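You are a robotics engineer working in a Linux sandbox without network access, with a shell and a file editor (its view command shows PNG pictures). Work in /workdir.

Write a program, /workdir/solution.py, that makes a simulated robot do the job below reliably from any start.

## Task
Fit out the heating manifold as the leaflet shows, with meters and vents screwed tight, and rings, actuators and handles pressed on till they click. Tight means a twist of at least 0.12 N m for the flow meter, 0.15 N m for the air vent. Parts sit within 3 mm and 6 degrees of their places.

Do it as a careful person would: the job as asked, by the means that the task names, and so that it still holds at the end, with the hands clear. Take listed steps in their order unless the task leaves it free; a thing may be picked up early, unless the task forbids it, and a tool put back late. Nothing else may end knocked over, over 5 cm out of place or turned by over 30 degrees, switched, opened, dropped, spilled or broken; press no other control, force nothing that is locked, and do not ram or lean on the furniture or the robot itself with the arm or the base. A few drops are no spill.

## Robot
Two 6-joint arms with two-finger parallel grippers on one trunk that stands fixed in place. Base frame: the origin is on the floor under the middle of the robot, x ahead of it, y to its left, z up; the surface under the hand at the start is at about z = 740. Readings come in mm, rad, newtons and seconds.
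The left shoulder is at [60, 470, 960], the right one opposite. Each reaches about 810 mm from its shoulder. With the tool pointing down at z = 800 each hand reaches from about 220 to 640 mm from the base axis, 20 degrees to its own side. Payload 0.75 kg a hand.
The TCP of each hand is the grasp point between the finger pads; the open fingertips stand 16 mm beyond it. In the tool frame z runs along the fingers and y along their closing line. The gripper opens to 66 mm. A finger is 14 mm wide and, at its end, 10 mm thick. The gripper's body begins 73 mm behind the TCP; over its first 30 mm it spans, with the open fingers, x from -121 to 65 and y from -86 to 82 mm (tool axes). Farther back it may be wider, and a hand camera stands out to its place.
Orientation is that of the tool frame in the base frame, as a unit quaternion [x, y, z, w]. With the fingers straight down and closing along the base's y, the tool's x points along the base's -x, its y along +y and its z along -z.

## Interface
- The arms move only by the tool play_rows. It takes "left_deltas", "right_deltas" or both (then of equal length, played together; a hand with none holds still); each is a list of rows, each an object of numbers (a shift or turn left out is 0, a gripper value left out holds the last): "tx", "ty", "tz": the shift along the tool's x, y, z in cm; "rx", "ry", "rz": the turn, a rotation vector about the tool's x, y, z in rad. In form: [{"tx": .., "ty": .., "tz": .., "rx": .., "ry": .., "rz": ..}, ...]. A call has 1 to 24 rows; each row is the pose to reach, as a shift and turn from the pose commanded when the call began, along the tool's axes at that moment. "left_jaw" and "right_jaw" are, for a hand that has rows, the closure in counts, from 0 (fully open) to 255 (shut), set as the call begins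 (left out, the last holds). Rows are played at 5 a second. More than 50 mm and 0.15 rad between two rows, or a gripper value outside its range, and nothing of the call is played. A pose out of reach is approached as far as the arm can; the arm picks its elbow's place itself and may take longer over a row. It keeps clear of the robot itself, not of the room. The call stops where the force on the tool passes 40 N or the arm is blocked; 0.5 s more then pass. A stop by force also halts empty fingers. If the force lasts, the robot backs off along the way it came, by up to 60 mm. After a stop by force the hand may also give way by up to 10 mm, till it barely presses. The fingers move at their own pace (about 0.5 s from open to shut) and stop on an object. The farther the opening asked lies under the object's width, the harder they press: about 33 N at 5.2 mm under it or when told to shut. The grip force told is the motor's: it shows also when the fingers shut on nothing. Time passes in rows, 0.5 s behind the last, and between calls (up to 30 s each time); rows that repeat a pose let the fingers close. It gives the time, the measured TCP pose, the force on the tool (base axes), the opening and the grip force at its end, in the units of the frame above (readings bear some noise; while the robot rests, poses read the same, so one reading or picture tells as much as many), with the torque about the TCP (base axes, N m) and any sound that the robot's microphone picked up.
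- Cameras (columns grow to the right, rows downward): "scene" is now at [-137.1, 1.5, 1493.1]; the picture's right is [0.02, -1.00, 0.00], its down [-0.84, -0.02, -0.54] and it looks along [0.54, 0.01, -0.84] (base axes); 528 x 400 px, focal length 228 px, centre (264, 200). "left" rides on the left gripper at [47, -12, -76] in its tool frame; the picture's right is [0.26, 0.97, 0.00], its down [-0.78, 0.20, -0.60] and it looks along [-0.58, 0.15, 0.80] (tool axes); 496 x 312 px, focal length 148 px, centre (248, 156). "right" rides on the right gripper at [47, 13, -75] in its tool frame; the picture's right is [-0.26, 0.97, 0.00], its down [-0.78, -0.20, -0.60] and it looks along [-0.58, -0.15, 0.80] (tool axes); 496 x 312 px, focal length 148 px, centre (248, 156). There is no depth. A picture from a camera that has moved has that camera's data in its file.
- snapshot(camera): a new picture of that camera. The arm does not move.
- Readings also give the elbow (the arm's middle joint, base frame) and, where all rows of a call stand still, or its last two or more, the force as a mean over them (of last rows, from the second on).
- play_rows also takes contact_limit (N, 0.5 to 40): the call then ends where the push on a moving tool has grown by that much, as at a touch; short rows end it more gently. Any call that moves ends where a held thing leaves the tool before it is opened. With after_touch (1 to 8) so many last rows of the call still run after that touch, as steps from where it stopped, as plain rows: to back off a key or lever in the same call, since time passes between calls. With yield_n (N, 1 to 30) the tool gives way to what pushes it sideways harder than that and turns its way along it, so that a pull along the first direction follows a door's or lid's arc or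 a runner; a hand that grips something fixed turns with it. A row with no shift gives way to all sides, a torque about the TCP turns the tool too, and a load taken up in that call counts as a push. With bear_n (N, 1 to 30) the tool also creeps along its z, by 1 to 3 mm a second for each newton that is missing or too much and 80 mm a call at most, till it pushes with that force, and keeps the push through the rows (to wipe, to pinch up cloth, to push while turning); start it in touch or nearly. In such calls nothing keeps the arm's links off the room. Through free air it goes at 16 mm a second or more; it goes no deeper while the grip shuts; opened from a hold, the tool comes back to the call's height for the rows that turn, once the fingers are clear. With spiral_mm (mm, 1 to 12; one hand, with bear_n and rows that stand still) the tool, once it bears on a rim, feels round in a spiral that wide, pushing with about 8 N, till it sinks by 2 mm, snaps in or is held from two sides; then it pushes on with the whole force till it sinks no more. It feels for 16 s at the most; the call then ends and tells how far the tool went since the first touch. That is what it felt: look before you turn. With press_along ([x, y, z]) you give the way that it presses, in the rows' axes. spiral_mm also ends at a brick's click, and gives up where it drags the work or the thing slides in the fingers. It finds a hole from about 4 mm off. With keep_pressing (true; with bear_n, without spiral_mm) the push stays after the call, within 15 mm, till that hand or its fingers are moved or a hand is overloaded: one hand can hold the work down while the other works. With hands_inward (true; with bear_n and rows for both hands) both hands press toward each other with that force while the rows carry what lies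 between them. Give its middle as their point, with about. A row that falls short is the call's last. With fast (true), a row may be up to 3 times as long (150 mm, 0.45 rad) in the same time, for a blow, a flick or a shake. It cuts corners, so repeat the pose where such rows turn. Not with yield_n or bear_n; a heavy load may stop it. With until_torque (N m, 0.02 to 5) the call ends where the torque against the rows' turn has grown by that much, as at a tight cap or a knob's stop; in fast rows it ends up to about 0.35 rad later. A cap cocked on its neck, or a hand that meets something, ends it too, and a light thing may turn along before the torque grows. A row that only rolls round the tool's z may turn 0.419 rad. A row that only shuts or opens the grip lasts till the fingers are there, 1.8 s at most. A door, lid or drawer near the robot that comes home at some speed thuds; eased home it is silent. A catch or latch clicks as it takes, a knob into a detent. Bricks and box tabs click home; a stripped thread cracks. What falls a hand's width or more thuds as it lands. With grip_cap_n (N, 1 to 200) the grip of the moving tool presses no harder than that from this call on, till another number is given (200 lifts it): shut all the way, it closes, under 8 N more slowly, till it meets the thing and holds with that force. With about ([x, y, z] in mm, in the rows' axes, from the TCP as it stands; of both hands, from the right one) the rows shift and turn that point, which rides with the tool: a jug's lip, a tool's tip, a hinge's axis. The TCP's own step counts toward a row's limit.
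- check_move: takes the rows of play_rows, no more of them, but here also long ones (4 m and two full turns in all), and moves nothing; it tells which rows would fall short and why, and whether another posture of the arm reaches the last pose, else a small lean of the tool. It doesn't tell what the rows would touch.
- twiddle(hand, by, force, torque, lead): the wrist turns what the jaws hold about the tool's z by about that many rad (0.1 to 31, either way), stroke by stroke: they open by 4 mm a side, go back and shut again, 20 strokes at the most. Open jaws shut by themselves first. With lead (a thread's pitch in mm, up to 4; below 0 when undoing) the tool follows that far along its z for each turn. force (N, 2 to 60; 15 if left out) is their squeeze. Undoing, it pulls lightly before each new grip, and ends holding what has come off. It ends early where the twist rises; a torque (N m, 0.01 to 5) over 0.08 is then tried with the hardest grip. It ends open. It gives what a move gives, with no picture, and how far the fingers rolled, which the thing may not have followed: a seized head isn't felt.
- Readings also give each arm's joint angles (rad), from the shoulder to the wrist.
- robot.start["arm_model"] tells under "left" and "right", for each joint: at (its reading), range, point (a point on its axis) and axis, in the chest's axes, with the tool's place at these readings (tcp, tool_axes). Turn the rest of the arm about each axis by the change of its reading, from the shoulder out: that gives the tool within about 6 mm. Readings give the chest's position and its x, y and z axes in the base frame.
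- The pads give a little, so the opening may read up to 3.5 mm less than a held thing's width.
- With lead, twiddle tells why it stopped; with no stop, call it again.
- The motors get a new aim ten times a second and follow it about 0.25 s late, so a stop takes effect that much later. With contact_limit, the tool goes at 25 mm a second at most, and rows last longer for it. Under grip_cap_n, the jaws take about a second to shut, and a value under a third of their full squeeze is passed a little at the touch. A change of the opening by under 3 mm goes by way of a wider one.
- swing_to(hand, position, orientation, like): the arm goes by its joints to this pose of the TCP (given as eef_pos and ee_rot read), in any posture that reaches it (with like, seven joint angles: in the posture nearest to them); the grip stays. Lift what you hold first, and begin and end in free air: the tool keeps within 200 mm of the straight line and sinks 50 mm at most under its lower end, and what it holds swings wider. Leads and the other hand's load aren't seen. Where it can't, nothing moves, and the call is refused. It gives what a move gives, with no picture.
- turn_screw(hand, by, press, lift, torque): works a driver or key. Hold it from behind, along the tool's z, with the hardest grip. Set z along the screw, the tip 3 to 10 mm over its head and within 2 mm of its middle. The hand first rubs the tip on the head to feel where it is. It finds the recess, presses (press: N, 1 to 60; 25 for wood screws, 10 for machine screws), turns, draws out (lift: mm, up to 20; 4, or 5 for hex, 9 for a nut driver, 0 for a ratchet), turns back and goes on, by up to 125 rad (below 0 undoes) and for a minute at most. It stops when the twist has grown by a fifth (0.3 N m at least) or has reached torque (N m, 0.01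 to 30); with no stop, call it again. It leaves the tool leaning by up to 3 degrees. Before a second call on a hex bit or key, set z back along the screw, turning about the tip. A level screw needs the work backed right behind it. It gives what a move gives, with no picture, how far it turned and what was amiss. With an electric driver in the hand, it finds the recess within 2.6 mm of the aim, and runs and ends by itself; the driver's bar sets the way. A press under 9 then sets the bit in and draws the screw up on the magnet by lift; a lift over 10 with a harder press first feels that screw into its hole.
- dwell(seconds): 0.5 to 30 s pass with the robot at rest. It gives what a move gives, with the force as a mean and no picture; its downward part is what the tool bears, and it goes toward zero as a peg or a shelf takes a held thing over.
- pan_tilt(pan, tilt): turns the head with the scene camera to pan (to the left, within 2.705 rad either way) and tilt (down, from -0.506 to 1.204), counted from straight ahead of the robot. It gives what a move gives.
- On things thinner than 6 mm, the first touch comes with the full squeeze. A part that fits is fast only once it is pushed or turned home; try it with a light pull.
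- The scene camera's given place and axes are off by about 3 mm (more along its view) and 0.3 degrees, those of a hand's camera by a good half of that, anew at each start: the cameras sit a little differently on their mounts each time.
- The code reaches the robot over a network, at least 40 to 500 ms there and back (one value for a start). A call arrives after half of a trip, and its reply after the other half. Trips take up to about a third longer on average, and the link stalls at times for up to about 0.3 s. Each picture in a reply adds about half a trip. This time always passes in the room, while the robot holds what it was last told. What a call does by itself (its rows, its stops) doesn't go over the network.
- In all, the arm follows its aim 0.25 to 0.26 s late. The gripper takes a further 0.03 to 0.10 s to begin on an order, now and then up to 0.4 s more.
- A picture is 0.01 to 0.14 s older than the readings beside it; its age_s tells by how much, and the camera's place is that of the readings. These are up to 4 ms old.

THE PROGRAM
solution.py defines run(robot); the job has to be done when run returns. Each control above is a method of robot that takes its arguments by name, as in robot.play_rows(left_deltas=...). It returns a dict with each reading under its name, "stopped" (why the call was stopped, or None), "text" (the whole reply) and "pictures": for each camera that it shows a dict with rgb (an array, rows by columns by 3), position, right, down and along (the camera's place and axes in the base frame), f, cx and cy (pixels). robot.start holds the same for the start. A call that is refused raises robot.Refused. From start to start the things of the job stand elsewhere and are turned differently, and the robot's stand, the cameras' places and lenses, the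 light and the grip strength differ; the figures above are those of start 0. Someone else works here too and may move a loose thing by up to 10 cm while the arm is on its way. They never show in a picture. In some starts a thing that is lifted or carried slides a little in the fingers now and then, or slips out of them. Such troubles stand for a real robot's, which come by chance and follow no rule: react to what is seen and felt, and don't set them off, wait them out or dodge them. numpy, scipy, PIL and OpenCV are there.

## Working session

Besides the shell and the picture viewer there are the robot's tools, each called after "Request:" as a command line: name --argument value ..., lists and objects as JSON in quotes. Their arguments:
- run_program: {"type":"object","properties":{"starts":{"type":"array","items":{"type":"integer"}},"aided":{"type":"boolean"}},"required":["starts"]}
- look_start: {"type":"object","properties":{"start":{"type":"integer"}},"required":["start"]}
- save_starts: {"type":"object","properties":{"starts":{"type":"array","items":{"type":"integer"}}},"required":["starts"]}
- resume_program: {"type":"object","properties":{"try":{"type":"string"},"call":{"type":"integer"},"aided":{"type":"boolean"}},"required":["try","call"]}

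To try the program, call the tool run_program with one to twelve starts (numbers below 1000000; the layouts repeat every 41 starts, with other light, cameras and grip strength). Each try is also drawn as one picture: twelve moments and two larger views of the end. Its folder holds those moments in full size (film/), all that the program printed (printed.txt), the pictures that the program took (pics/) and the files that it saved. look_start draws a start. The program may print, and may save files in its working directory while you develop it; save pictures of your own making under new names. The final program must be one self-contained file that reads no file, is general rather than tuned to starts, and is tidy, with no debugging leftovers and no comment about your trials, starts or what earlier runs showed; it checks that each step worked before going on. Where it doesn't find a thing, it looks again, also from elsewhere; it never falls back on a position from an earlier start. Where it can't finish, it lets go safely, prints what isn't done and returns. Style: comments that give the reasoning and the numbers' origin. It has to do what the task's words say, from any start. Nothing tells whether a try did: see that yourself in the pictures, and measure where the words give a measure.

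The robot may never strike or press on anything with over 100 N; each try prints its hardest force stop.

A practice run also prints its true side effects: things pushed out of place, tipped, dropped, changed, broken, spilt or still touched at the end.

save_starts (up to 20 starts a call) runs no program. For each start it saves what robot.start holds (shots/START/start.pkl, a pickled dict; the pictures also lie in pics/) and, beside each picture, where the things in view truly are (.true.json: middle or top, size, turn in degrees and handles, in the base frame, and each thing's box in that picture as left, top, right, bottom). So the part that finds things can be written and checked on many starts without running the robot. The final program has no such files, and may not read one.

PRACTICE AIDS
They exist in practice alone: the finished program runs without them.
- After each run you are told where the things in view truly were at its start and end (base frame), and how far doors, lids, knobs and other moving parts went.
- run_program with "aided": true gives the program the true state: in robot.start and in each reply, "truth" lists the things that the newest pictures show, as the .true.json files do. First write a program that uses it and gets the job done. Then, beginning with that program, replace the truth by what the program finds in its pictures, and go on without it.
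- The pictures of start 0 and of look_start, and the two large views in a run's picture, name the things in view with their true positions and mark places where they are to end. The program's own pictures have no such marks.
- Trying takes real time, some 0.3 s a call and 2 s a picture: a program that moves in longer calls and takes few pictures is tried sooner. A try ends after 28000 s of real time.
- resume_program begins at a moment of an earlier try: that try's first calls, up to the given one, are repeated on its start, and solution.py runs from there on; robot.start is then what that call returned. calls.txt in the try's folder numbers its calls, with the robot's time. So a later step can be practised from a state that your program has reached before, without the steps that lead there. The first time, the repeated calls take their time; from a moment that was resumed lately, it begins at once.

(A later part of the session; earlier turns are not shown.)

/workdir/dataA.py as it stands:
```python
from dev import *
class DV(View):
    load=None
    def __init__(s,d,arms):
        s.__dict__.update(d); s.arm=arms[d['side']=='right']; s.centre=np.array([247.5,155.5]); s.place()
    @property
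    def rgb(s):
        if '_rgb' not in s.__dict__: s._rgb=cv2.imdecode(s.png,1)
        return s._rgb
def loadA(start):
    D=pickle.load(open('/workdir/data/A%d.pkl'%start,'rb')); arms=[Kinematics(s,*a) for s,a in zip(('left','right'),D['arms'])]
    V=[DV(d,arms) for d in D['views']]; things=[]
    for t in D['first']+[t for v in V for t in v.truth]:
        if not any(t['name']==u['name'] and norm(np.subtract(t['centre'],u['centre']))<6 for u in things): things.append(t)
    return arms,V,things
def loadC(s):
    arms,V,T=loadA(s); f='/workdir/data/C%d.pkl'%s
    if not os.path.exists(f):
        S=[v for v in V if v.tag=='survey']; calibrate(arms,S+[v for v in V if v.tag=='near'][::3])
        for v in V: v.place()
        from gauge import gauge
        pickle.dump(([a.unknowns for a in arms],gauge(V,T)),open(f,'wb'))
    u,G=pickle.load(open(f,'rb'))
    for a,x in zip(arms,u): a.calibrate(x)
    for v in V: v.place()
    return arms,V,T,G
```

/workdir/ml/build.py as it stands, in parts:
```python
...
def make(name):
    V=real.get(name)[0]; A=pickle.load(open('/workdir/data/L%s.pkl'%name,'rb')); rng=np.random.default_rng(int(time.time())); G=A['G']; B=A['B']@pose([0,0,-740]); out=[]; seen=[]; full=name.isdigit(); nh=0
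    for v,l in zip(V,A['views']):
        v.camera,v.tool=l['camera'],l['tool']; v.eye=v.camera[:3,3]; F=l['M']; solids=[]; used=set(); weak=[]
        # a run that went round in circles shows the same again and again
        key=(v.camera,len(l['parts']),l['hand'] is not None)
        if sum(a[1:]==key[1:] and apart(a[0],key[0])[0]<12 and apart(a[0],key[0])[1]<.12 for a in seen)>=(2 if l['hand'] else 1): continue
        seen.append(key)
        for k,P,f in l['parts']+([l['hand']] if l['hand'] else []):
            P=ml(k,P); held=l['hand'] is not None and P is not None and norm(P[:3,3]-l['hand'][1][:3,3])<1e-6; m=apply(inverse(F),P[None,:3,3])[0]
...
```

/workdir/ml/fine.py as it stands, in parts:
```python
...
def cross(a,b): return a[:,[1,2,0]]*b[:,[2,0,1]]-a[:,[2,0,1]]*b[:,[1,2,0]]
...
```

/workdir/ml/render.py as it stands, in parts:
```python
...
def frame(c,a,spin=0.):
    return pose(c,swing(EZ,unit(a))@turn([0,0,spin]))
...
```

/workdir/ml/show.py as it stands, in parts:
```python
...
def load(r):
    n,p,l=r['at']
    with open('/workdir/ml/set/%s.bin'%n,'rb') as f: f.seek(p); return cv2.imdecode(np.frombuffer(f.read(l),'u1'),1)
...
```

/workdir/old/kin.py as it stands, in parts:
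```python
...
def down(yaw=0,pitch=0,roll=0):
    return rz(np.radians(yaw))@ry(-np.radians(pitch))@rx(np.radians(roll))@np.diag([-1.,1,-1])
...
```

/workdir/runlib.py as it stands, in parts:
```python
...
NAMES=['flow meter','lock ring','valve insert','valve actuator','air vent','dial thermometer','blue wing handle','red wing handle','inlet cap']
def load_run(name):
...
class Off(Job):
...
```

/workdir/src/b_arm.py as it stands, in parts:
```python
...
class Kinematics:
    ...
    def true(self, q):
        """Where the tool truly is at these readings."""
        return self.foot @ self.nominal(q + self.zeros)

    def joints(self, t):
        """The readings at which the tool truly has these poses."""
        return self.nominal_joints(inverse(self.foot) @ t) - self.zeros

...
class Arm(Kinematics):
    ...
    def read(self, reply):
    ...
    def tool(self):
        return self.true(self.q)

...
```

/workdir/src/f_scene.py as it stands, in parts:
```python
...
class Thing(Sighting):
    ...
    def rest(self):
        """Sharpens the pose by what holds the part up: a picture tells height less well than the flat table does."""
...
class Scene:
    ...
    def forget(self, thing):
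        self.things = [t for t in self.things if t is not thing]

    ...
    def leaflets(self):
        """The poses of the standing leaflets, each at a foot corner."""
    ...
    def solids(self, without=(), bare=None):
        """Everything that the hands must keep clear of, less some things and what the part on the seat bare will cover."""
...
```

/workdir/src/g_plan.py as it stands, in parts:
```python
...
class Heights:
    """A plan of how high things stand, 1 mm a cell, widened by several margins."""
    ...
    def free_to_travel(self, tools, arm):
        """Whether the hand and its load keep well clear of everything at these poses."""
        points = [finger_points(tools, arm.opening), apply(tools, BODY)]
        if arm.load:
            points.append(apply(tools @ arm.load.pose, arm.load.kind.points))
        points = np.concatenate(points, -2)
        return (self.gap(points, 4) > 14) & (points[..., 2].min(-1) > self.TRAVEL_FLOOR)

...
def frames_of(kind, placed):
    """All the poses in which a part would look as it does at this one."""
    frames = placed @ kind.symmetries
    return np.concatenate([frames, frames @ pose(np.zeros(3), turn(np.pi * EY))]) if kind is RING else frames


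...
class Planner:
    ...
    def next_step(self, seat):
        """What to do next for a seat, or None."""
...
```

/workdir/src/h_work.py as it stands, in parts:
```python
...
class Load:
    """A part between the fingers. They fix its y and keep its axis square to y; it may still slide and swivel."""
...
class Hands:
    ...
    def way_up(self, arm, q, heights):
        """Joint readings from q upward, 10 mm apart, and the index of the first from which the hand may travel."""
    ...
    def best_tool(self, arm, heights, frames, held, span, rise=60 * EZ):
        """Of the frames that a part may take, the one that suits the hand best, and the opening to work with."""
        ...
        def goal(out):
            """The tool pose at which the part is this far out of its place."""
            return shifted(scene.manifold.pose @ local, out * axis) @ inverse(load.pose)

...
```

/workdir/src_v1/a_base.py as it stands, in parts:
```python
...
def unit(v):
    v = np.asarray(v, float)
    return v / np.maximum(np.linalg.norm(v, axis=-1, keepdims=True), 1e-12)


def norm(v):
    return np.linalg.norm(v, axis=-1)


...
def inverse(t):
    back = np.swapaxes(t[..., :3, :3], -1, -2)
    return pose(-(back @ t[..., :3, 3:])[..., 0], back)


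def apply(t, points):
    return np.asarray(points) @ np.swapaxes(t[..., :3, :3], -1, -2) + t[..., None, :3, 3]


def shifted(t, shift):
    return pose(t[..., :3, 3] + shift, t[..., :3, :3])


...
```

```bash
cd /workdir; cat > t50.py <<'E'
"""false things by picture: python t50.py run"""
from runlib import *
import re
for name in sys.argv[1:]:
    arms,V=load_run(name); G=pickle.load(open('data/L%s.pkl'%name,'rb'))['G']; log_=open('runs/%s/log.txt'%name).read()
    for p in map(int,re.findall(r'p(\d+) t\d+ c\d+\] the place',log_)):
        v,w=V[p-1],V[p]; T=[(NAMES.index(t['name']),apply(G,[t['centre']])[0]) for u in V[max(p-12,0):p+1] for t in u.truth if t['name'] in NAMES]
        c=(v.tool@v.held[2])[:3,3]
        print(name,p,'held',v.held[0],c.round(),[(k,P[:3,3].round().tolist(),round(b,1),'TRUE' if any(k==kk and norm(cc-P[:3,3])<10 for kk,cc in T) else 'ray%.0f'%norm(np.cross(c-v.eye,unit(P[:3,3]-v.eye)))) for k,P,b in w.things if norm((P[:3,3]-c)[:2])<75])
E
python t50.py 027_start127 027_start128 027_start129 027_start130 027_start131 027_start133 | sed 's/np.float64//g' | cut -c1-230
```

```text
027_start127 88 held 2 [344.   4. 854.] [(np.int64(5), [340.0, 59.0, 771.0], 4.0, 'TRUE'), (np.int64(4), [386.0, -12.0, 797.0], (0.7), 'ray4')]
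027_start128 82 held 2 [361.  -9. 861.] [(np.int64(7), [405.0, -53.0, 765.0], 4.0, 'TRUE'), (np.int64(4), [389.0, -16.0, 804.0], (0.3), 'ray3')]
027_start128 83 held 2 [463. 345. 855.] [(np.int64(4), [490.0, 338.0, 800.0], (0.6), 'ray3')]
027_start128 84 held 2 [606. 376. 857.] [(np.int64(4), [631.0, 369.0, 808.0], (0.5), 'ray3')]
027_start129 77 held 2 [303. -14. 857.] [(np.int64(7), [256.0, 13.0, 750.0], 4.0, 'TRUE'), (np.int64(4), [328.0, -25.0, 798.0], (0.3), 'ray3')]
027_start129 78 held 2 [425. 422. 855.] [(np.int64(4), [446.0, 412.0, 804.0], (0.3), 'ray3')]
027_start129 79 held 2 [552. 440. 855.] [(np.int64(4), [573.0, 429.0, 805.0], (0.3), 'ray3')]
027_start129 93 held 2 [302. -14. 854.] [(np.int64(7), [256.0, 13.0, 750.0], 4.0, 'TRUE'), (np.int64(4), [328.0, -30.0, 792.0], (0.3), 'ray3')]
027_start129 94 held 2 [552. 445. 852.] [(np.int64(4), [572.0, 429.0, 803.0], (0.9), 'ray3')]
027_start129 95 held 2 [423. 425. 855.] [(np.int64(4), [446.0, 409.0, 801.0], (0.6), 'ray4')]
027_start129 181 held 7 [337.  66. 855.] [(np.int64(8), [393.0, 107.0, 764.0], 4.0, 'TRUE'), (np.int64(1), [356.0, 63.0, 801.0], (1.0), 'ray0')]
027_start130 50 held 0 [567. 395. 850.] [(np.int64(5), [589.0, 375.0, 780.0], (0.3), 'ray12')]
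027_start130 81 held 2 [326.  21. 860.] [(np.int64(7), [255.0, 36.0, 753.0], 4.0, 'TRUE'), (np.int64(4), [317.0, -1.0, 807.0], (0.9), 'ray2')]
027_start131 135 held 4 [452.  45. 879.] [(np.int64(8), [492.0, -10.0, 764.0], 4.0, 'TRUE'), (np.int64(6), [386.0, 66.0, 764.0], 4.0, 'TRUE')]
027_start131 176 held 8 [407.  10. 866.] [(np.int64(8), [419.0, 23.0, 813.0], (0.4), 'ray8')]
027_start131 223 held 8 [378. -17. 866.] [(np.int64(8), [373.0, -22.0, 805.0], (1.0), 'ray8'), (np.int64(8), [387.0, 3.0, 809.0], (0.7), 'ray10')]
027_start131 224 held 8 [ 367. -105.  862.] [(np.int64(8), [369.0, -119.0, 796.0], (1.0), 'ray11'), (np.int64(8), [372.0, -82.0, 790.0], (1.0), 'ray10')]
027_start131 225 held 8 [434. -47. 863.] [(np.int64(8), [456.0, -62.0, 803.0], (1.0), 'ray11'), (np.int64(8), [424.0, -77.0, 809.0], (1.0), 'ray11')]
027_start131 226 held 8 [392. -19. 862.] [(np.int64(8), [390.0, 1.0, 815.0], (0.6), 'ray7')]
027_start131 227 held 8 [343. -85. 858.] [(np.int64(8), [370.0, -79.0, 800.0], (1.0), 'ray9'), (np.int64(8), [347.0, -66.0, 802.0], (1.0), 'ray8')]
027_start131 228 held 8 [424. -42. 861.] [(np.int64(8), [433.0, -52.0, 800.0], (1.0), 'ray9'), (np.int64(8), [433.0, -29.0, 813.0], (1.0), 'ray6')]
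027_start131 229 held 8 [346. -86. 859.] [(np.int64(8), [373.0, -81.0, 802.0], (1.0), 'ray9'), (np.int64(8), [350.0, -69.0, 809.0], (1.0), 'ray7')]
027_start133 60 held 0 [394.  31. 878.] [(np.int64(3), [406.0, 100.0, 780.0], 4.0, 'TRUE'), (np.int64(7), [400.0, 18.0, 764.0], 4.0, 'TRUE'), (np.int64(5), [322.0, 16.0, 757.0], (1.0), 'ray14')]
027_start133 106 held 2 [336.   3. 858.] [(np.int64(8), [365.0, -56.0, 750.0], 4.0, 'TRUE'), (np.int64(7), [399.0, 18.0, 764.0], 4.0, 'TRUE'), (np.int64(4), [304.0, -25.0, 774.0], (2.2), 'TRUE'), (np.int64(4), [368.0, 17.0, 801.0]
027_start133 107 held 2 [575. 397. 855.] [(np.int64(4), [605.0, 409.0, 802.0], (0.4), 'ray3')]
027_start133 108 held 2 [534. 375. 855.] [(np.int64(3), [461.0, 386.0, 761.0], (3.2), 'TRUE'), (np.int64(4), [563.0, 386.0, 804.0], (0.5), 'ray3')]
027_start133 184 held 5 [410. 117. 857.] [(np.int64(5), [391.0, 120.0, 799.0], (0.3), 'ray9')]
```

```bash
cd /workdir; cat t47.py; sed -n '147,200p' runs/027_start127/log.txt | cut -c1-150 | head -30; grep -n "" runs/027_start127/log.txt | sed -n '/276 p48/,+6p' | cut -c1-150;  sed -n '560,570p' runs/027_start127/calls.log | cut -c1-250
```

```text
"""crops of a point in given pictures with the finder's evidence: t47.py run x y z mark pics..."""
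from runlib import *
E=Eyes(); ims=[]
for spec in sys.argv[1:]:
    name,c,mark,pics=spec.split(':'); arms,V=load_run(name); c=np.array(c.split(','),float); mark=int(mark)
    for p in pics.split(','):
        v=V[int(p)-1]; P=[s for s in E.propose(v) if norm(np.cross(s.middle-v.eye,unit(c-v.eye)))<22]; px,d=v.project(c); r=50*v.f/d
        im=cv2.warpAffine(v.rgb,np.array([[80/r,0,80-px[0]*80/r],[0,80/r,80-px[1]*80/r]]),(160,160),flags=cv2.INTER_CUBIC)
        s=E.refine(v,[Sighting(mark,c)],3)[0]
        text(im,'%s p%s d%.0f a%.0f'%(name[-3:],p,norm(c-v.eye),angle(c-v.eye,-EZ)/DEG)); text(im,' '.join('%d:%.1f'%(s.mark,s.evidence) for s in P),140); text(im,'s%.2f t%.0f'%(s.seen,angle(s.axis,EZ)/DEG),155); ims.append(im)
ims+=[ims[0]*0]*(-len(ims)%8); cv2.imwrite('v/a.png',np.vstack([np.hstack(ims[i:i+8]) for i in range(0,len(ims),8)])[...,::-1])
[664 p102 t1109 c55] no valve insert could be got at
[669 p104 t1119 c55] no valve insert could be got at
[671 p105 t1120 c56] valve insert on the blue bar at -50: the right arm goes for the valve insert at [ 291. -129.  752.]
[675 p107 t1127 c56] the valve insert isn't where it was
[684 p111 t1137 c57] no valve insert could be got at
[686 p112 t1138 c57] valve insert on the blue bar at -50: the right arm goes for the valve insert at [ 291. -129.  752.]
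[690 p114 t1143 c57] the valve insert isn't where it was
[695 p116 t1150 c58] no valve insert could be got at
[697 p117 t1152 c58] valve insert on the blue bar at -50: the right arm goes for the valve insert at [ 291. -129.  752.]
[701 p119 t1159 c58] the valve insert isn't where it was
[708 p122 t1166 c59] no valve insert could be got at
[710 p123 t1168 c59] valve insert on the blue bar at -50: the right arm goes for the valve insert at [ 292. -130.  752.]
[714 p125 t1173 c60] the valve insert isn't where it was
[719 p127 t1180 c60] no valve insert could be got at
[721 p128 t1182 c60] valve insert on the blue bar at -50: the right arm goes for the valve insert at [ 291. -129.  752.]
[725 p130 t1189 c61] the valve insert isn't where it was
[730 p132 t1194 c61] no valve insert could be got at
[732 p133 t1195 c61] valve insert on the blue bar at -50: the right arm goes for the valve insert at [ 292. -129.  752.]
[746 p136 t1218 c62]    release w 29.9 slid [0.3 1.7] 0.0 true-est [7.4 4.  1.4] tilt 81 81
[748 p136 t1221 c63] valve insert on the blue bar at -50: the left arm goes for the valve insert at [364.  -6. 766.]
[765 p138 t1250 c63] there is no free way
[770 p139 t1261 c63]    release w 21.8 slid [2.4 1.9] 1.4 true-est [3.4 4.7 2.3] tilt 3 0
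[776 p140 t1272 c63] END real 1355 s; not done: ['valve insert on the blue bar at -50', 'actuator on the blue bar at 50']
58:[276 p48 t499 c35] there is no free way
59:[281 p49 t514 c35]    release w 13.7 slid [-0.4  0.4] 4.0 true-est [ 4.9  6.1 -1.7] tilt 1 1
60:[285 p50 t518 c37] flow meter on the red bar at -50: the left arm goes for the flow meter at [599. 312. 776.]
61:[300 p53 t545 c37]    release w 13.9 slid [0.1 0.4] 1.0 true-est [7.5 4.5 0.2] tilt 2 0
62:[302 p53 t548 c38] flow meter on the red bar at -50: the right arm goes for the flow meter at [400.  -6. 790.]
63:[319 p56 t579 c39]    aim marks 6 [ 439.84 -398.4   269.51] w 14.3 slid [0.3 0.9] 2.3 true-est [11.7  6.3  0.8] tilt 0 2
64:[321 p57 t581 c39]    aim marks 6 [ 439.79 -398.39  269.46] w 14.3 slid [0.2 0.8] 2.3 true-est [11.5  6.4 -0.2] tilt 2 0
560 None snapshot {'camera': 'right'}
561 951.8 play_rows {'right_deltas': 4, 'right_jaw': 113} 46.9 36.9 [326.7, 507.3, 1061.2] [312.9, -133.2, 795.2] [-0.2, -0.7, -0.1] [-1.1, -0.8, 0.3] 
562 953.0 play_rows {'right_deltas': 3, 'right_jaw': 113} 46.9 36.9 [326.7, 507.3, 1061.2] [313.5, -136.4, 794.8] [0.3, 0.5, 0.1] [-2.6, -1.2, -0.3] 
563 954.2 play_rows {'right_deltas': 3, 'right_jaw': 113} 46.9 36.9 [326.7, 507.3, 1061.2] [314.9, -135.5, 795.6] [0.9, -0.1, 0.8] [0.5, -1.0, -2.7] 
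564 955.3 play_rows {'right_deltas': 3, 'right_jaw': 113} 46.9 36.9 [326.7, 507.3, 1061.3] [312.6, -135.7, 795.4] [0.5, -0.8, 0.2] [1.9, 1.7, -1.5] 
565 956.5 play_rows {'right_deltas': 3, 'right_jaw': 113} 46.9 36.9 [326.7, 507.3, 1061.3] [314.2, -135.8, 796.3] [-0.3, -0.3, -0.2] [0.5, -0.5, -1.5] 
566 958.0 play_rows {'right_deltas': 5, 'right_jaw': 113} 46.9 36.9 [326.7, 507.3, 1061.3] [313.6, -136.2, 771.6] [-0.7, 0.7, 0.5] [-1.5, -0.1, 0.4] 
567 959.0 play_rows {'right_deltas': 1, 'right_jaw': 255} 46.9 21.7 [326.7, 507.3, 1061.3] [314.3, -135.8, 771.6] [-0.2, 0.8, 0.3] [0.8, -0.5, 0.8] 
568 960.6 play_rows {'right_deltas': 5, 'right_jaw': 255} 46.9 21.7 [326.7, 507.3, 1061.3] [313.7, -135.4, 794.5] [-0.5, 0.4, 0.3] [-0.9, 0.8, -2.2] 
569 962.6 play_rows {'right_deltas': 7, 'right_jaw': 255} 46.9 0.0 [326.7, 507.3, 1061.3] [312.5, -135.5, 874.0] [-0.1, -0.1, -0.2] [-0.8, -0.4, -1.1] stopped in row 7 (right hand): the held thing left the tool; the commanded pose is now the measured
570 963.9 play_rows {'right_deltas': 1, 'right_jaw': 224} 46.9 8.1 [326.7, 507.3, 1061.3] [313.1, -135.0, 874.0] [-0.6, 0.0, 0.1] [0.3, 0.6, 0.1] 
```

```bash
cd /workdir; sed -n '55,58p' runs/027_start127/log.txt | cut -c1-150; sed -n '270,278p' runs/027_start127/calls.log | cut -c1-200; cat > t51.py <<'E'
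from runlib import *
name,call=sys.argv[1],int(sys.argv[2]); o=Off(name,call); sc=o.scene; print(o.call,[(t.mark,t.middle.round().tolist(),t.axis.round(2).tolist(),round(t.belief,1)) for t in sc.things if t.mark>=PACK]); print([l[:3,3].round() for l in sc.leaflets()])
H=Heights(sc.solids()); im=np.clip((H.plans[0]/10-740)*1.5+40,0,255).astype('u1')[::-1,::-1]; cv2.imwrite('v/a.png',im)
E
python t51.py 027_start127 276 | sed 's/np.int64//g;s/np.float64//g'
```

```text
[260 p46 t472 c33] twist 19.22 0.35 None 31.0 (114.0, 876.0)
[262 p46 t474 c33] DONE flow meter on the red bar at 0 [12.   6.2  0. ] 0
[262 p46 t474 c34] flow meter on the red bar at -50: the left arm goes for the flow meter at [462. 114. 776.]
[276 p48 t499 c35] there is no free way
270 490.9 play_rows {'left_deltas': 3, 'left_jaw': 147} 28.4 27.6 [480.4, 116.5, 819.6] [342.2, -490.7, 1058.6] [0.5, -0.2, -0.8] [0.6, -1.1, -0.2] 
271 492.0 play_rows {'left_deltas': 3, 'left_jaw': 147} 28.4 27.6 [480.4, 114.7, 819.7] [341.9, -490.8, 1058.8] [4.7, -3.8, -0.8] [2.1, 0.2, 0.2] 
272 493.8 play_rows {'left_deltas': 6, 'left_jaw': 147} 28.4 27.6 [482.1, 115.1, 790.7] [341.8, -490.8, 1058.8] [-0.6, -0.6, 0.2] [1.2, -0.1, 0.6] 
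273 494.9 play_rows {'left_deltas': 3, 'left_jaw': 147} 28.4 27.6 [481.7, 115.2, 788.7] [341.7, -490.9, 1058.8] [0.9, -0.7, 0.9] [1.2, 0.5, 0.4] 
274 495.9 play_rows {'left_deltas': 1, 'left_jaw': 255} 13.7 27.6 [481.6, 115.3, 788.5] [341.6, -490.9, 1058.8] [0.8, 0.4, -0.2] [1.9, 0.0, 0.3] 
275 497.5 play_rows {'left_deltas': 5, 'left_jaw': 255} 13.7 27.6 [481.6, 115.2, 810.5] [341.6, -490.9, 1058.8] [0.2, -0.3, -2.5] [0.0, -0.5, -0.1] 
276 499.3 play_rows {'left_deltas': 6, 'left_jaw': 255} 13.7 27.6 [481.8, 115.1, 882.4] [341.5, -491.0, 1058.8] [-0.4, 0.5, -2.3] [0.8, -0.3, 0.2] 
277 504.7 play_rows {'left_deltas': 23, 'left_jaw': 255} 13.7 27.6 [594.3, 352.5, 1025.9] [341.3, -491.1, 1058.8] [4.6, 0.0, -0.3] [0.2, 0.6, 0.7] 
278 506.7 play_rows {'left_deltas': 7, 'left_jaw': 255} 13.7 27.6 [598.6, 381.8, 1001.8] [341.2, -491.2, 1058.8] [0.1, 0.5, 1.0] [0.9, 0.4, 0.7] 
262 [((16), [664.0, 11.0, 740.0], [0.7, -0.23, 0.67], (4.0)), ((15), [518.0, 383.0, 752.0], [-0.0, 0.0, 1.0], (4.0)), ((16), [640.0, -412.0, 740.0], [0.3, 0.95, -0.11], 4.0), ((15), [409.0, 386.0, 750.0], [0.0, -0.0, 1.0], (3.8))]
[array([ 640., -412.,  740.])]
```

View /workdir/v/a.png

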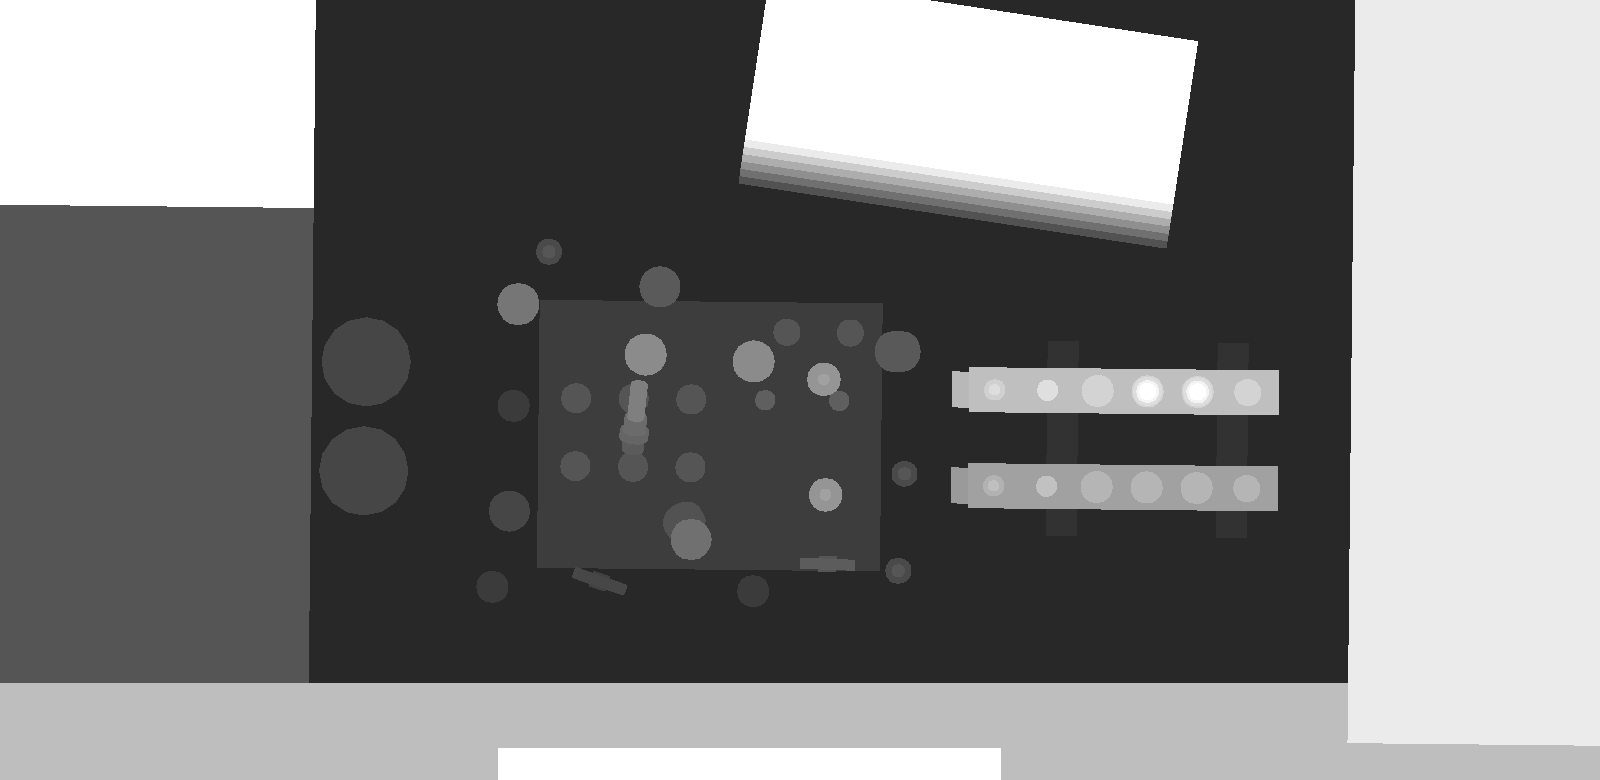

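```bash
cd /workdir; cat > t52.py <<'E'
from runlib import *
name,call=sys.argv[1],int(sys.argv[2]); o=Off(name,call); sc=o.scene; seat=next(s for s in sc.seats if not s.done); p=o.planner.next_step(seat); a=p.arm
g,held,width,span,_=p.grasp; print(p.cost,p.rest[:3,3].round() if p.rest is not None else None)
a.load=Load(p.thing.kind,inverse(held),width); a.opening=width; sc.forget(p.thing); H=Heights(sc.solids())
T=p.frame@g; way,top=o.way_up(a,a.joints(T),H); a.q=way[top]; a.tool=a.true(a.q)
fr,_=o.best_tool(a,H,frames_of(p.thing.kind,p.rest),a.load.pose,width); goal=fr@inverse(a.load.pose); goal=shifted(goal,-70*goal[:3,2])
(up,i),(down,j)=(o.way_up(a,q,H) for q in(a.q,a.joints(goal))); print(i,len(up),j,len(down),a.q,a.joints(goal),goal[:3,2])
for extra in (0,10,20,28):
    over=np.linspace(up[:i+extra+1][-1],down[:j+extra+1][-1],40); tt=a.true(over); f=H.free_to_travel(tt,a); print(extra,''.join('.#'[int(not x)] for x in f),H.gap(apply(tt,BODY),4).min().round(),apply(tt,BODY)[...,0].min().round(),tt[[0,20,39],:3,3].round().tolist())
E
python t52.py 027_start127 276; python t52.py 027_start127 765; python - <<'E'
import pickle,glob,numpy as np
for f in sorted(glob.glob('/workdir/data/L*.pkl')):
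    A=pickle.load(open(f,'rb')); l=[t for t in A['other'] if 'leaf' in t['name']]; b=(np.linalg.inv(A['G'])@A['B'])[:3,3]
    print(f[14:-4],[( (np.array(t['centre'][:2])-b[:2]).round().tolist(),t['yaw']) for t in l],end='; ')
E
```

```text
4.6295540047371375 [364. -10. 790.]
0 38 50 51 [0.69 0.9  0.76 0.02 1.58 0.57] [ 1.42  1.02  0.93 -1.    1.5   1.97] [ 0.78  0.28 -0.56]
0 ................................######## -272.0 77.0 [[474.0, 112.0, 879.0], [403.0, 45.0, 1076.0], [288.0, 67.0, 1283.0]]
10 ................................######## -270.0 77.0 [[474.0, 113.0, 975.0], [392.0, 59.0, 1119.0], [288.0, 67.0, 1283.0]]
20 ...............................######### -268.0 77.0 [[467.0, 119.0, 1062.0], [386.0, 71.0, 1159.0], [288.0, 67.0, 1283.0]]
28 ...............................######### -268.0 77.0 [[454.0, 130.0, 1130.0], [379.0, 83.0, 1191.0], [288.0, 67.0, 1283.0]]
5.970451100167509 [400.  -6. 770.]
0 44 55 56 [0.84 0.86 0.94 0.42 1.36 1.84] [ 1.37  0.93  1.21 -1.12  1.22  2.03] [ 0.82  0.14 -0.56]
0 ...............................######### -275.0 93.0 [[370.0, -0.0, 869.0], [352.0, 10.0, 1059.0], [309.0, 90.0, 1303.0]]
10 ...............................######### -265.0 93.0 [[370.0, -0.0, 969.0], [347.0, 22.0, 1106.0], [309.0, 90.0, 1303.0]]
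20 ..............................########## -259.0 93.0 [[365.0, 5.0, 1061.0], [341.0, 32.0, 1149.0], [309.0, 90.0, 1303.0]]
28 .............................########### -255.0 93.0 [[353.0, 18.0, 1130.0], [335.0, 43.0, 1181.0], [309.0, 90.0, 1303.0]]
L024_start104 [([284.0, -180.0], -97.0)]; L025_start104 [([284.0, -180.0], -97.0)]; L025_start107 [([268.0, -222.0], -88.0)]; L025_start108 [([280.0, -307.0], -96.0)]; L025_start110 [([278.0, -337.0], -88.0)]; L025_start118 [([265.0, -194.0], -88.0)]; L025_start120 [([285.0, -236.0], -95.0)]; L025_start124 [([287.0, -312.0], -90.0)]; L025_start125 [([279.0, -229.0], -84.0)]; L026_start101 [([296.0, -278.0], -89.0)]; L026_start103 [([265.0, -193.0], -91.0)]; L026_start107 [([268.0, -221.0], -88.0)]; L026_start121 [([310.0, -200.0], -91.0)]; L027_start126 [([297.0, -237.0], -84.0)]; L027_start127 [([306.0, -242.0], -93.0)]; L027_start128 [([291.0, -253.0], -94.0)]; L027_start129 [([291.0, -229.0], -92.0)]; L027_start130 [([287.0, -224.0], -92.0)]; L027_start131 [([311.0, -236.0], -89.0)]; L027_start132 [([285.0, -312.0], -89.0)]; L027_start133 [([272.0, -189.0], -93.0)]; L100 [([271.0, -280.0], -95.0)]; L101 [([296.0, -278.0], -89.0)]; L102 [([306.0, -230.0], -93.0)]; L103 [([265.0, -193.0], -91.0)]; L104 [([284.0, -180.0], -97.0)]; L105 [([254.0, -227.0], -90.0)]; L106 [([310.0, -318.0], -88.0)]; L107 [([268.0, -222.0], -88.0)]; L108 [([280.0, -307.0], -96.0)]; L109 [([277.0, -323.0], -96.0)]; L110 [([278.0, -336.0], -88.0)]; L111 [([287.0, -227.0], -80.0)]; L112 [([300.0, -229.0], -85.0)]; L113 [([266.0, -275.0], -88.0)]; L114 [([264.0, -222.0], -92.0)]; L115 [([294.0, -211.0], -87.0)]; L116 [([274.0, -253.0], -84.0)]; L117 [([253.0, -201.0], -92.0)]; L118 [([265.0, -194.0], -88.0)]; L119 [([290.0, -188.0], -89.0)]; L120 [([285.0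, -236.0], -95.0)]; L121 [([310.0, -200.0], -91.0)]; L122 [([310.0, -233.0], -92.0)]; L123 [([299.0, -251.0], -85.0)]; L124 [([287.0, -312.0], -90.0)]; L125 [([279.0, -228.0], -84.0)]; 
```

```bash
cd /workdir; sed -n '/546 p81/,/835 p144/p' runs/027_start130/log.txt | sed -E 's/ t[0-9]+ c[0-9]+\]/]/; s/ +/ /g; s/aim marks ([0-9]+) \[[^]]*\]/aim \1/; s/valve insert on the blue bar/INS/' | cut -c1-150
```

```text
[546 p81] the place for the valve insert is taken
[551 p82] release w 21.8 slid [-0.3 1.2] 1.7 true-est [-0.9 -1. 0.2] tilt 2 0
[555 p83] INS at 50: the right arm goes for the valve insert at [385. 27. 770.]
[573 p85] the fingers met something on their way to the valve insert
[576 p86] INS at 50: the right arm goes for the valve insert at [384. 26. 769.]
[590 p89] aim 2 w 21.6 slid [-0.6 0.2] 0.0 true-est [-4.5 0.9 0.6] tilt 1 1
[592 p90] aim 2 w 21.6 slid [-0.6 0.1] 0.1 true-est [-4.3 0.9 1.1] tilt 1 0
[598 p90] over left 17.2 F [ 1. -1. 2.] w 21.6 slid [-0.6 0.1] 0.1 true-est [-4.6 0.5 0.8] tilt 0 0
[599 p90] stage 7 left 10.2 F [ 1. -1. 12.] w 21.6 slid [-0.6 0.1] 0.1 true-est [-5.5 0.7 1.8] tilt 10 1
[600 p90] stage 0 left 5.6 F [ 2. -4. 15.] w 21.6 slid [-0.6 0.1] 0.1 true-est [-6.3 1.5 3.4] tilt 24 1
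[601 p90] spiral left 3.5 F [ 2. -5. 8.] w 21.6 slid [-0.6 0.1] 0.1 true-est [-5.8 1.1 3.5] tilt 24 1
[601 p90] release w 21.6 slid [-0.6 0.1] 0.1 true-est [-5.8 1.1 3.5] tilt 24 1
[606 p91] inspect seen 1.00 out 11.5 sd 1.5 off 3.5 tilt 15 [-0.1 -0.8 7. ] 20
[608 p92] inspect seen 1.00 out 6.0 sd 1.7 off 19.2 tilt 10 [-0.4 -0.7 7. ] 20
[611 p93] inspect seen 1.00 out 11.0 sd 1.4 off 9.5 tilt 16 [-0.3 -0.9 7. ] 20
[614 p94] inspect seen 1.00 out 1.0 sd 1.9 off 7.2 tilt 13 [-0.6 -0.7 7. ] 20
[614 p94] the INS at 50 doesn't sit in its place
[616 p95] INS at 50: the right arm goes for the valve insert at [ 356. -392. 837.]
[633 p98] aim 5 w 22.0 slid [-1.8 0.1] 0.4 true-est [-8.7 0.8 5. ] tilt 9 0
[635 p99] aim 4 w 22.0 slid [-2.7 0.1] 3.7 true-est [-9.5 1.1 5.1] tilt 9 3
[641 p99] over left 18.9 F [ 2. 1. -1.] w 22.0 slid [-2.7 0.1] 3.7 true-est [-9.2 0.8 5.1] tilt 12 0
[642 p99] stage 7 left 7.6 F [ 0. -0. 5.] w 21.8 slid [-2.7 0.1] 3.7 true-est [-9.3 0.8 5.4] tilt 12 0
[643 p99] stage 0 left 4.6 F [ 2. -1. 14.] w 21.6 slid [-2.7 0.1] 3.7 true-est [-10.2 1.5 7.4] tilt 22 1
[643 p99] release w 21.6 slid [-2.7 0.1] 3.7 true-est [-10.2 1.5 7.4] tilt 22 1
[647 p100] inspect seen 0.93 out 13.6 sd 1.8 off 3.1 tilt 37 [3. 0.2 7. ] 44
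[649 p101] inspect seen 1.00 out 6.3 sd 1.5 off 34.2 tilt 38 [2.6 0.2 7. ] 44
[652 p102] inspect seen 1.00 out 11.0 sd 1.4 off 15.6 tilt 45 [2.7 0.1 7. ] 44
[655 p103] inspect seen 1.00 out -4.0 sd 2.1 off 17.5 tilt 32 [2.4 0.2 7. ] 44
[655 p103] the INS at 50 doesn't sit in its place
[657 p104] INS at 50: the right arm goes for the valve insert at [ 359. -392. 835.]
[661 p105] the valve insert isn't where it was
[663 p106] INS at 50: the left arm goes for the valve insert at [597. 116. 755.]
[682 p109] release w 21.8 slid [-0.6 -0.2] 0.0 true-est [-3.9 -0.9 -0.9] tilt 0 0
[684 p109] INS at 50: the right arm goes for the valve insert at [328. 22. 770.]
[705 p112] aim 4 w 22.0 slid [-0.8 0.2] 0.2 true-est [-4.9 0.5 1.1] tilt 2 0
[707 p113] aim 4 w 22.0 slid [-1.4 -0.2] 0.2 true-est [-5.2 -0.4 3.3] tilt 4 1
[708 p113] over left 26.1 F [-4. 2. 20.] w 22.0 slid [-1.4 -0.2] 0.2 true-est [-6.1 -0.7 9.9] tilt 4 2
[709 p113] stage 7 left 18.4 F [-2. 2. 23.] w 21.9 slid [-1.4 -0.2] 0.2 true-est [ -3.6 -5.5 -11.4] tilt 43 2
[710 p113] spiral left 19.7 F [4. 1. 6.] w 22.0 slid [-1.4 -0.2] 0.2 true-est [ -7.9 -4.5 -11.7] tilt 71 1
[712 p113] the INS at 50 stuck 20 mm short
[714 p114] aim 3 w 22.0 slid [ -6.9 -10.3] 3.8 true-est [-11.3 2.1 7.4] tilt 14 4
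[714 p114] there is no room for the hand
[718 p115] release w 22.0 slid [-7. -8.1] 7.5 true-est [-10. 1.6 7.8] tilt 6 0
[722 p116] INS at 50: the right arm goes for the valve insert at [321. 19. 769.]
[738 p119] aim 4 w 21.7 slid [-0.7 0.3] 0.8 true-est [-4.3 0.5 1. ] tilt 0 1
[740 p120] aim 3 w 21.7 slid [-0.8 -0.3] 2.4 true-est [-5.5 0.5 3.6] tilt 6 2
[741 p120] over left 24.3 F [-8. -0. 16.] w 21.7 slid [-0.8 -0.3] 2.4 true-est [-6.4 1.2 9.7] tilt 15 0
[742 p120] stage 7 left 8.6 F [-10. 3. 16.] w 21.7 slid [-0.8 -0.3] 2.4 true-est [11. -6.5 -1.6] tilt 42 1
[743 p120] stage 0 left 0.4 F [-15. 4. 14.] w 21.7 slid [-0.8 -0.3] 2.4 true-est [14.1 -7.3 5.6] tilt 41 2
[743 p120] release w 21.7 slid [-0.8 -0.3] 2.4 true-est [14.1 -7.3 5.6] tilt 41 2
[747 p121] inspect seen 1.00 out 13.8 sd 1.4 off 6.6 tilt 37 [ 3.1 -1.7 7. ] 40
[749 p122] inspect seen 1.00 out 3.3 sd 1.6 off 35.2 tilt 32 [ 2.7 -1.7 7. ] 40
[752 p123] inspect seen 1.00 out 12.3 sd 1.4 off 10.4 tilt 36 [ 2.8 -1.9 7. ] 40
[755 p124] inspect seen 1.00 out -3.4 sd 1.8 off 16.1 tilt 34 [ 2.5 -1.7 7. ] 40
[755 p124] the INS at 50 doesn't sit in its place
[757 p125] INS at 50: the right arm goes for the valve insert at [ 355. -393. 836.]
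[762 p127] there is no room for the hand
[765 p128] INS at 50: the right arm goes for the valve insert at [ 361. -396. 836.]
[769 p130] the valve insert isn't where it was
[771 p131] INS at 50: the left arm goes for the valve insert at [535. 13. 769.]
[793 p134] release w 21.4 slid [-0.8 0. ] 0.3 true-est [-3.6 -0.7 0.9] tilt 1 0
[795 p134] INS at 50: the right arm goes for the valve insert at [328. 22. 770.]
[813 p137] aim 4 w 21.6 slid [-0.7 0.6] 0.8 true-est [-4.4 1. 0.4] tilt 1 1
[815 p138] aim 3 w 21.6 slid [-1. -0.2] 1.8 true-est [-6.1 0.7 3.6] tilt 3 1
[816 p138] over left 23.5 F [-7. 1. 17.] w 21.6 slid [-1. -0.2] 1.8 true-est [-7.1 1.3 9.5] tilt 19 0
[817 p138] stage 7 left 8.1 F [-10. 2. 15.] w 21.6 slid [-1. -0.2] 1.8 true-est [10.1 -4.7 -2.1] tilt 41 1
[818 p138] stage 0 left 0.5 F [-13. 1. 19.] w 21.6 slid [-1. -0.2] 1.8 true-est [13.7 -5. 5.5] tilt 40 2
[818 p138] release w 21.6 slid [-1. -0.2] 1.8 true-est [13.7 -5. 5.5] tilt 40 2
[822 p139] inspect seen 1.00 out 14.9 sd 1.4 off 7.1 tilt 35 [ 2.8 -0.7 7. ] 40
[824 p140] inspect seen 1.00 out 3.4 sd 1.6 off 33.9 tilt 30 [ 2.5 -0.7 7. ] 40
[827 p141] inspect seen 1.00 out 11.9 sd 1.4 off 12.3 tilt 37 [ 2.7 -1. 7. ] 40
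[830 p142] inspect seen 1.00 out -3.2 sd 1.8 off 23.0 tilt 34 [ 2.4 -0.7 7. ] 40
[830 p142] the INS at 50 doesn't sit in its place
[832 p143] INS at 50: the right arm goes for the valve insert at [ 369. -403. 855.]
[835 p144] the valve insert isn't where it was
```

```bash
cd /workdir; sed -n '/575 p82/,/1333 p260/p' runs/027_start128/log.txt | sed -E 's/ t[0-9]+ c[0-9]+\]/]/; s/ +/ /g; s/aim marks ([0-9]+) \[[^]]*\]/aim \1/; s/valve insert on the blue bar/INS/' | cut -c1-150 | head -40; cat /tmp/b1.log /tmp/b2.log | wc -l
```

```text
[575 p82] the place for the valve insert is taken
[578 p83] the place for the valve insert is taken
[581 p84] the place for the valve insert is taken
[586 p85] release w 21.8 slid [-0.2 0.6] 1.3 true-est [ 2. -0.3 1.7] tilt 2 0
[590 p86] INS at 0: the left arm goes for the valve insert at [364. 81. 769.]
[605 p89] release w 21.5 slid [-0.2 0.9] 1.9 true-est [ 2.4 -0.2 0.5] tilt 2 1
[607 p89] INS at 0: the right arm goes for the valve insert at [348. 14. 770.]
[624 p92] aim 3 w 21.5 slid [-6. 8.] 4.4 true-est [ 8.5 -4.7 7.4] tilt 0 4
[626 p93] aim 3 w 21.5 slid [-5. 6.6] 6.5 true-est [ 7.5 -3.3 6.9] tilt 4 2
[630 p93] over left 18.5 F [-2. -1. 0.] w 21.5 slid [-5. 6.6] 6.5 true-est [ 7.1 -3.1 7.5] tilt 7 0
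[631 p93] stage 7 left 6.0 F [0. 0. 6.] w 21.5 slid [-5. 6.6] 6.5 true-est [ 7.5 -3.1 7. ] tilt 6 0
[632 p93] stage 0 left 5.3 F [-5. -1. 16.] w 21.5 slid [-5. 6.6] 6.5 true-est [ 7.2 -2.9 7.7] tilt 6 0
[632 p93] release w 21.5 slid [-5. 6.6] 6.5 true-est [ 7.2 -2.9 7.7] tilt 6 0
[637 p94] inspect seen 1.00 out 0.8 sd 1.6 off 17.3 tilt 42 [-2.1 1.8 7. ] 43
[639 p95] inspect seen 1.00 out 9.7 sd 1.7 off 35.0 tilt 41 [-1.5 1.8 7. ] 43
[642 p96] inspect seen 1.00 out -0.7 sd 1.6 off 23.6 tilt 37 [-1.9 1.7 7. ] 43
[645 p97] inspect seen 1.00 out 15.7 sd 1.5 off 9.2 tilt 53 [-1.6 1.7 7. ] 43
[645 p97] the INS at 0 doesn't sit in its place
[647 p98] INS at 0: the right arm goes for the valve insert at [ 395. -339. 840.]
[650 p99] the valve insert isn't where it was
[652 p100] INS at 0: the left arm goes for the valve insert at [356. 330. 756.]
[669 p103] release w 21.7 slid [-0.8 -0.2] 0.7 true-est [ 2.5 -1.7 -0.3] tilt 1 0
[671 p103] INS at 0: the left arm goes for the valve insert at [396. 330. 756.]
[684 p106] release w 21.8 slid [0.2 0. ] 0.1 true-est [ 1.8 -1. -0.1] tilt 0 0
[686 p106] INS at 0: the left arm goes for the valve insert at [360. 330. 756.]
[700 p109] release w 21.7 slid [-0.2 0.1] 1.0 true-est [ 2. -1.1 0.7] tilt 1 0
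[702 p109] INS at 0: the left arm goes for the valve insert at [360. 330. 756.]
[715 p112] release w 21.5 slid [-0.1 0.2] 1.0 true-est [ 2.1 -1.2 0.6] tilt 1 0
[717 p112] INS at 0: the left arm goes for the valve insert at [396. 330. 756.]
[731 p115] release w 21.7 slid [0.6 0.4] 0.2 true-est [ 1.1 -1.1 0.9] tilt 1 0
[733 p115] INS at 0: the left arm goes for the valve insert at [396. 330. 756.]
[749 p118] release w 21.8 slid [-0.2 -0.2] 0.3 true-est [ 1.3 -0.8 0.3] tilt 0 0
[751 p118] INS at 0: the left arm goes for the valve insert at [396. 330. 756.]
[767 p121] release w 21.9 slid [0.1 0.1] 0.6 true-est [ 1.9 -1.1 -0.3] tilt 0 0
[769 p121] INS at 0: the left arm goes for the valve insert at [396. 330. 756.]
[783 p124] release w 21.7 slid [0. 0.] 0.4 true-est [ 2.2 -0.9 0.8] tilt 0 0
[785 p124] INS at 0: the left arm goes for the valve insert at [396. 330. 756.]
[799 p127] release w 21.9 slid [-0.1 -0.2] 0.4 true-est [ 1.8 -0.9 -0.4] tilt 0 0
[801 p127] INS at 0: the left arm goes for the valve insert at [396. 330. 756.]
[814 p130] release w 21.7 slid [-0.2 0. ] 0.5 true-est [ 1.6 -0.8 0.5] tilt 0 0
6
```

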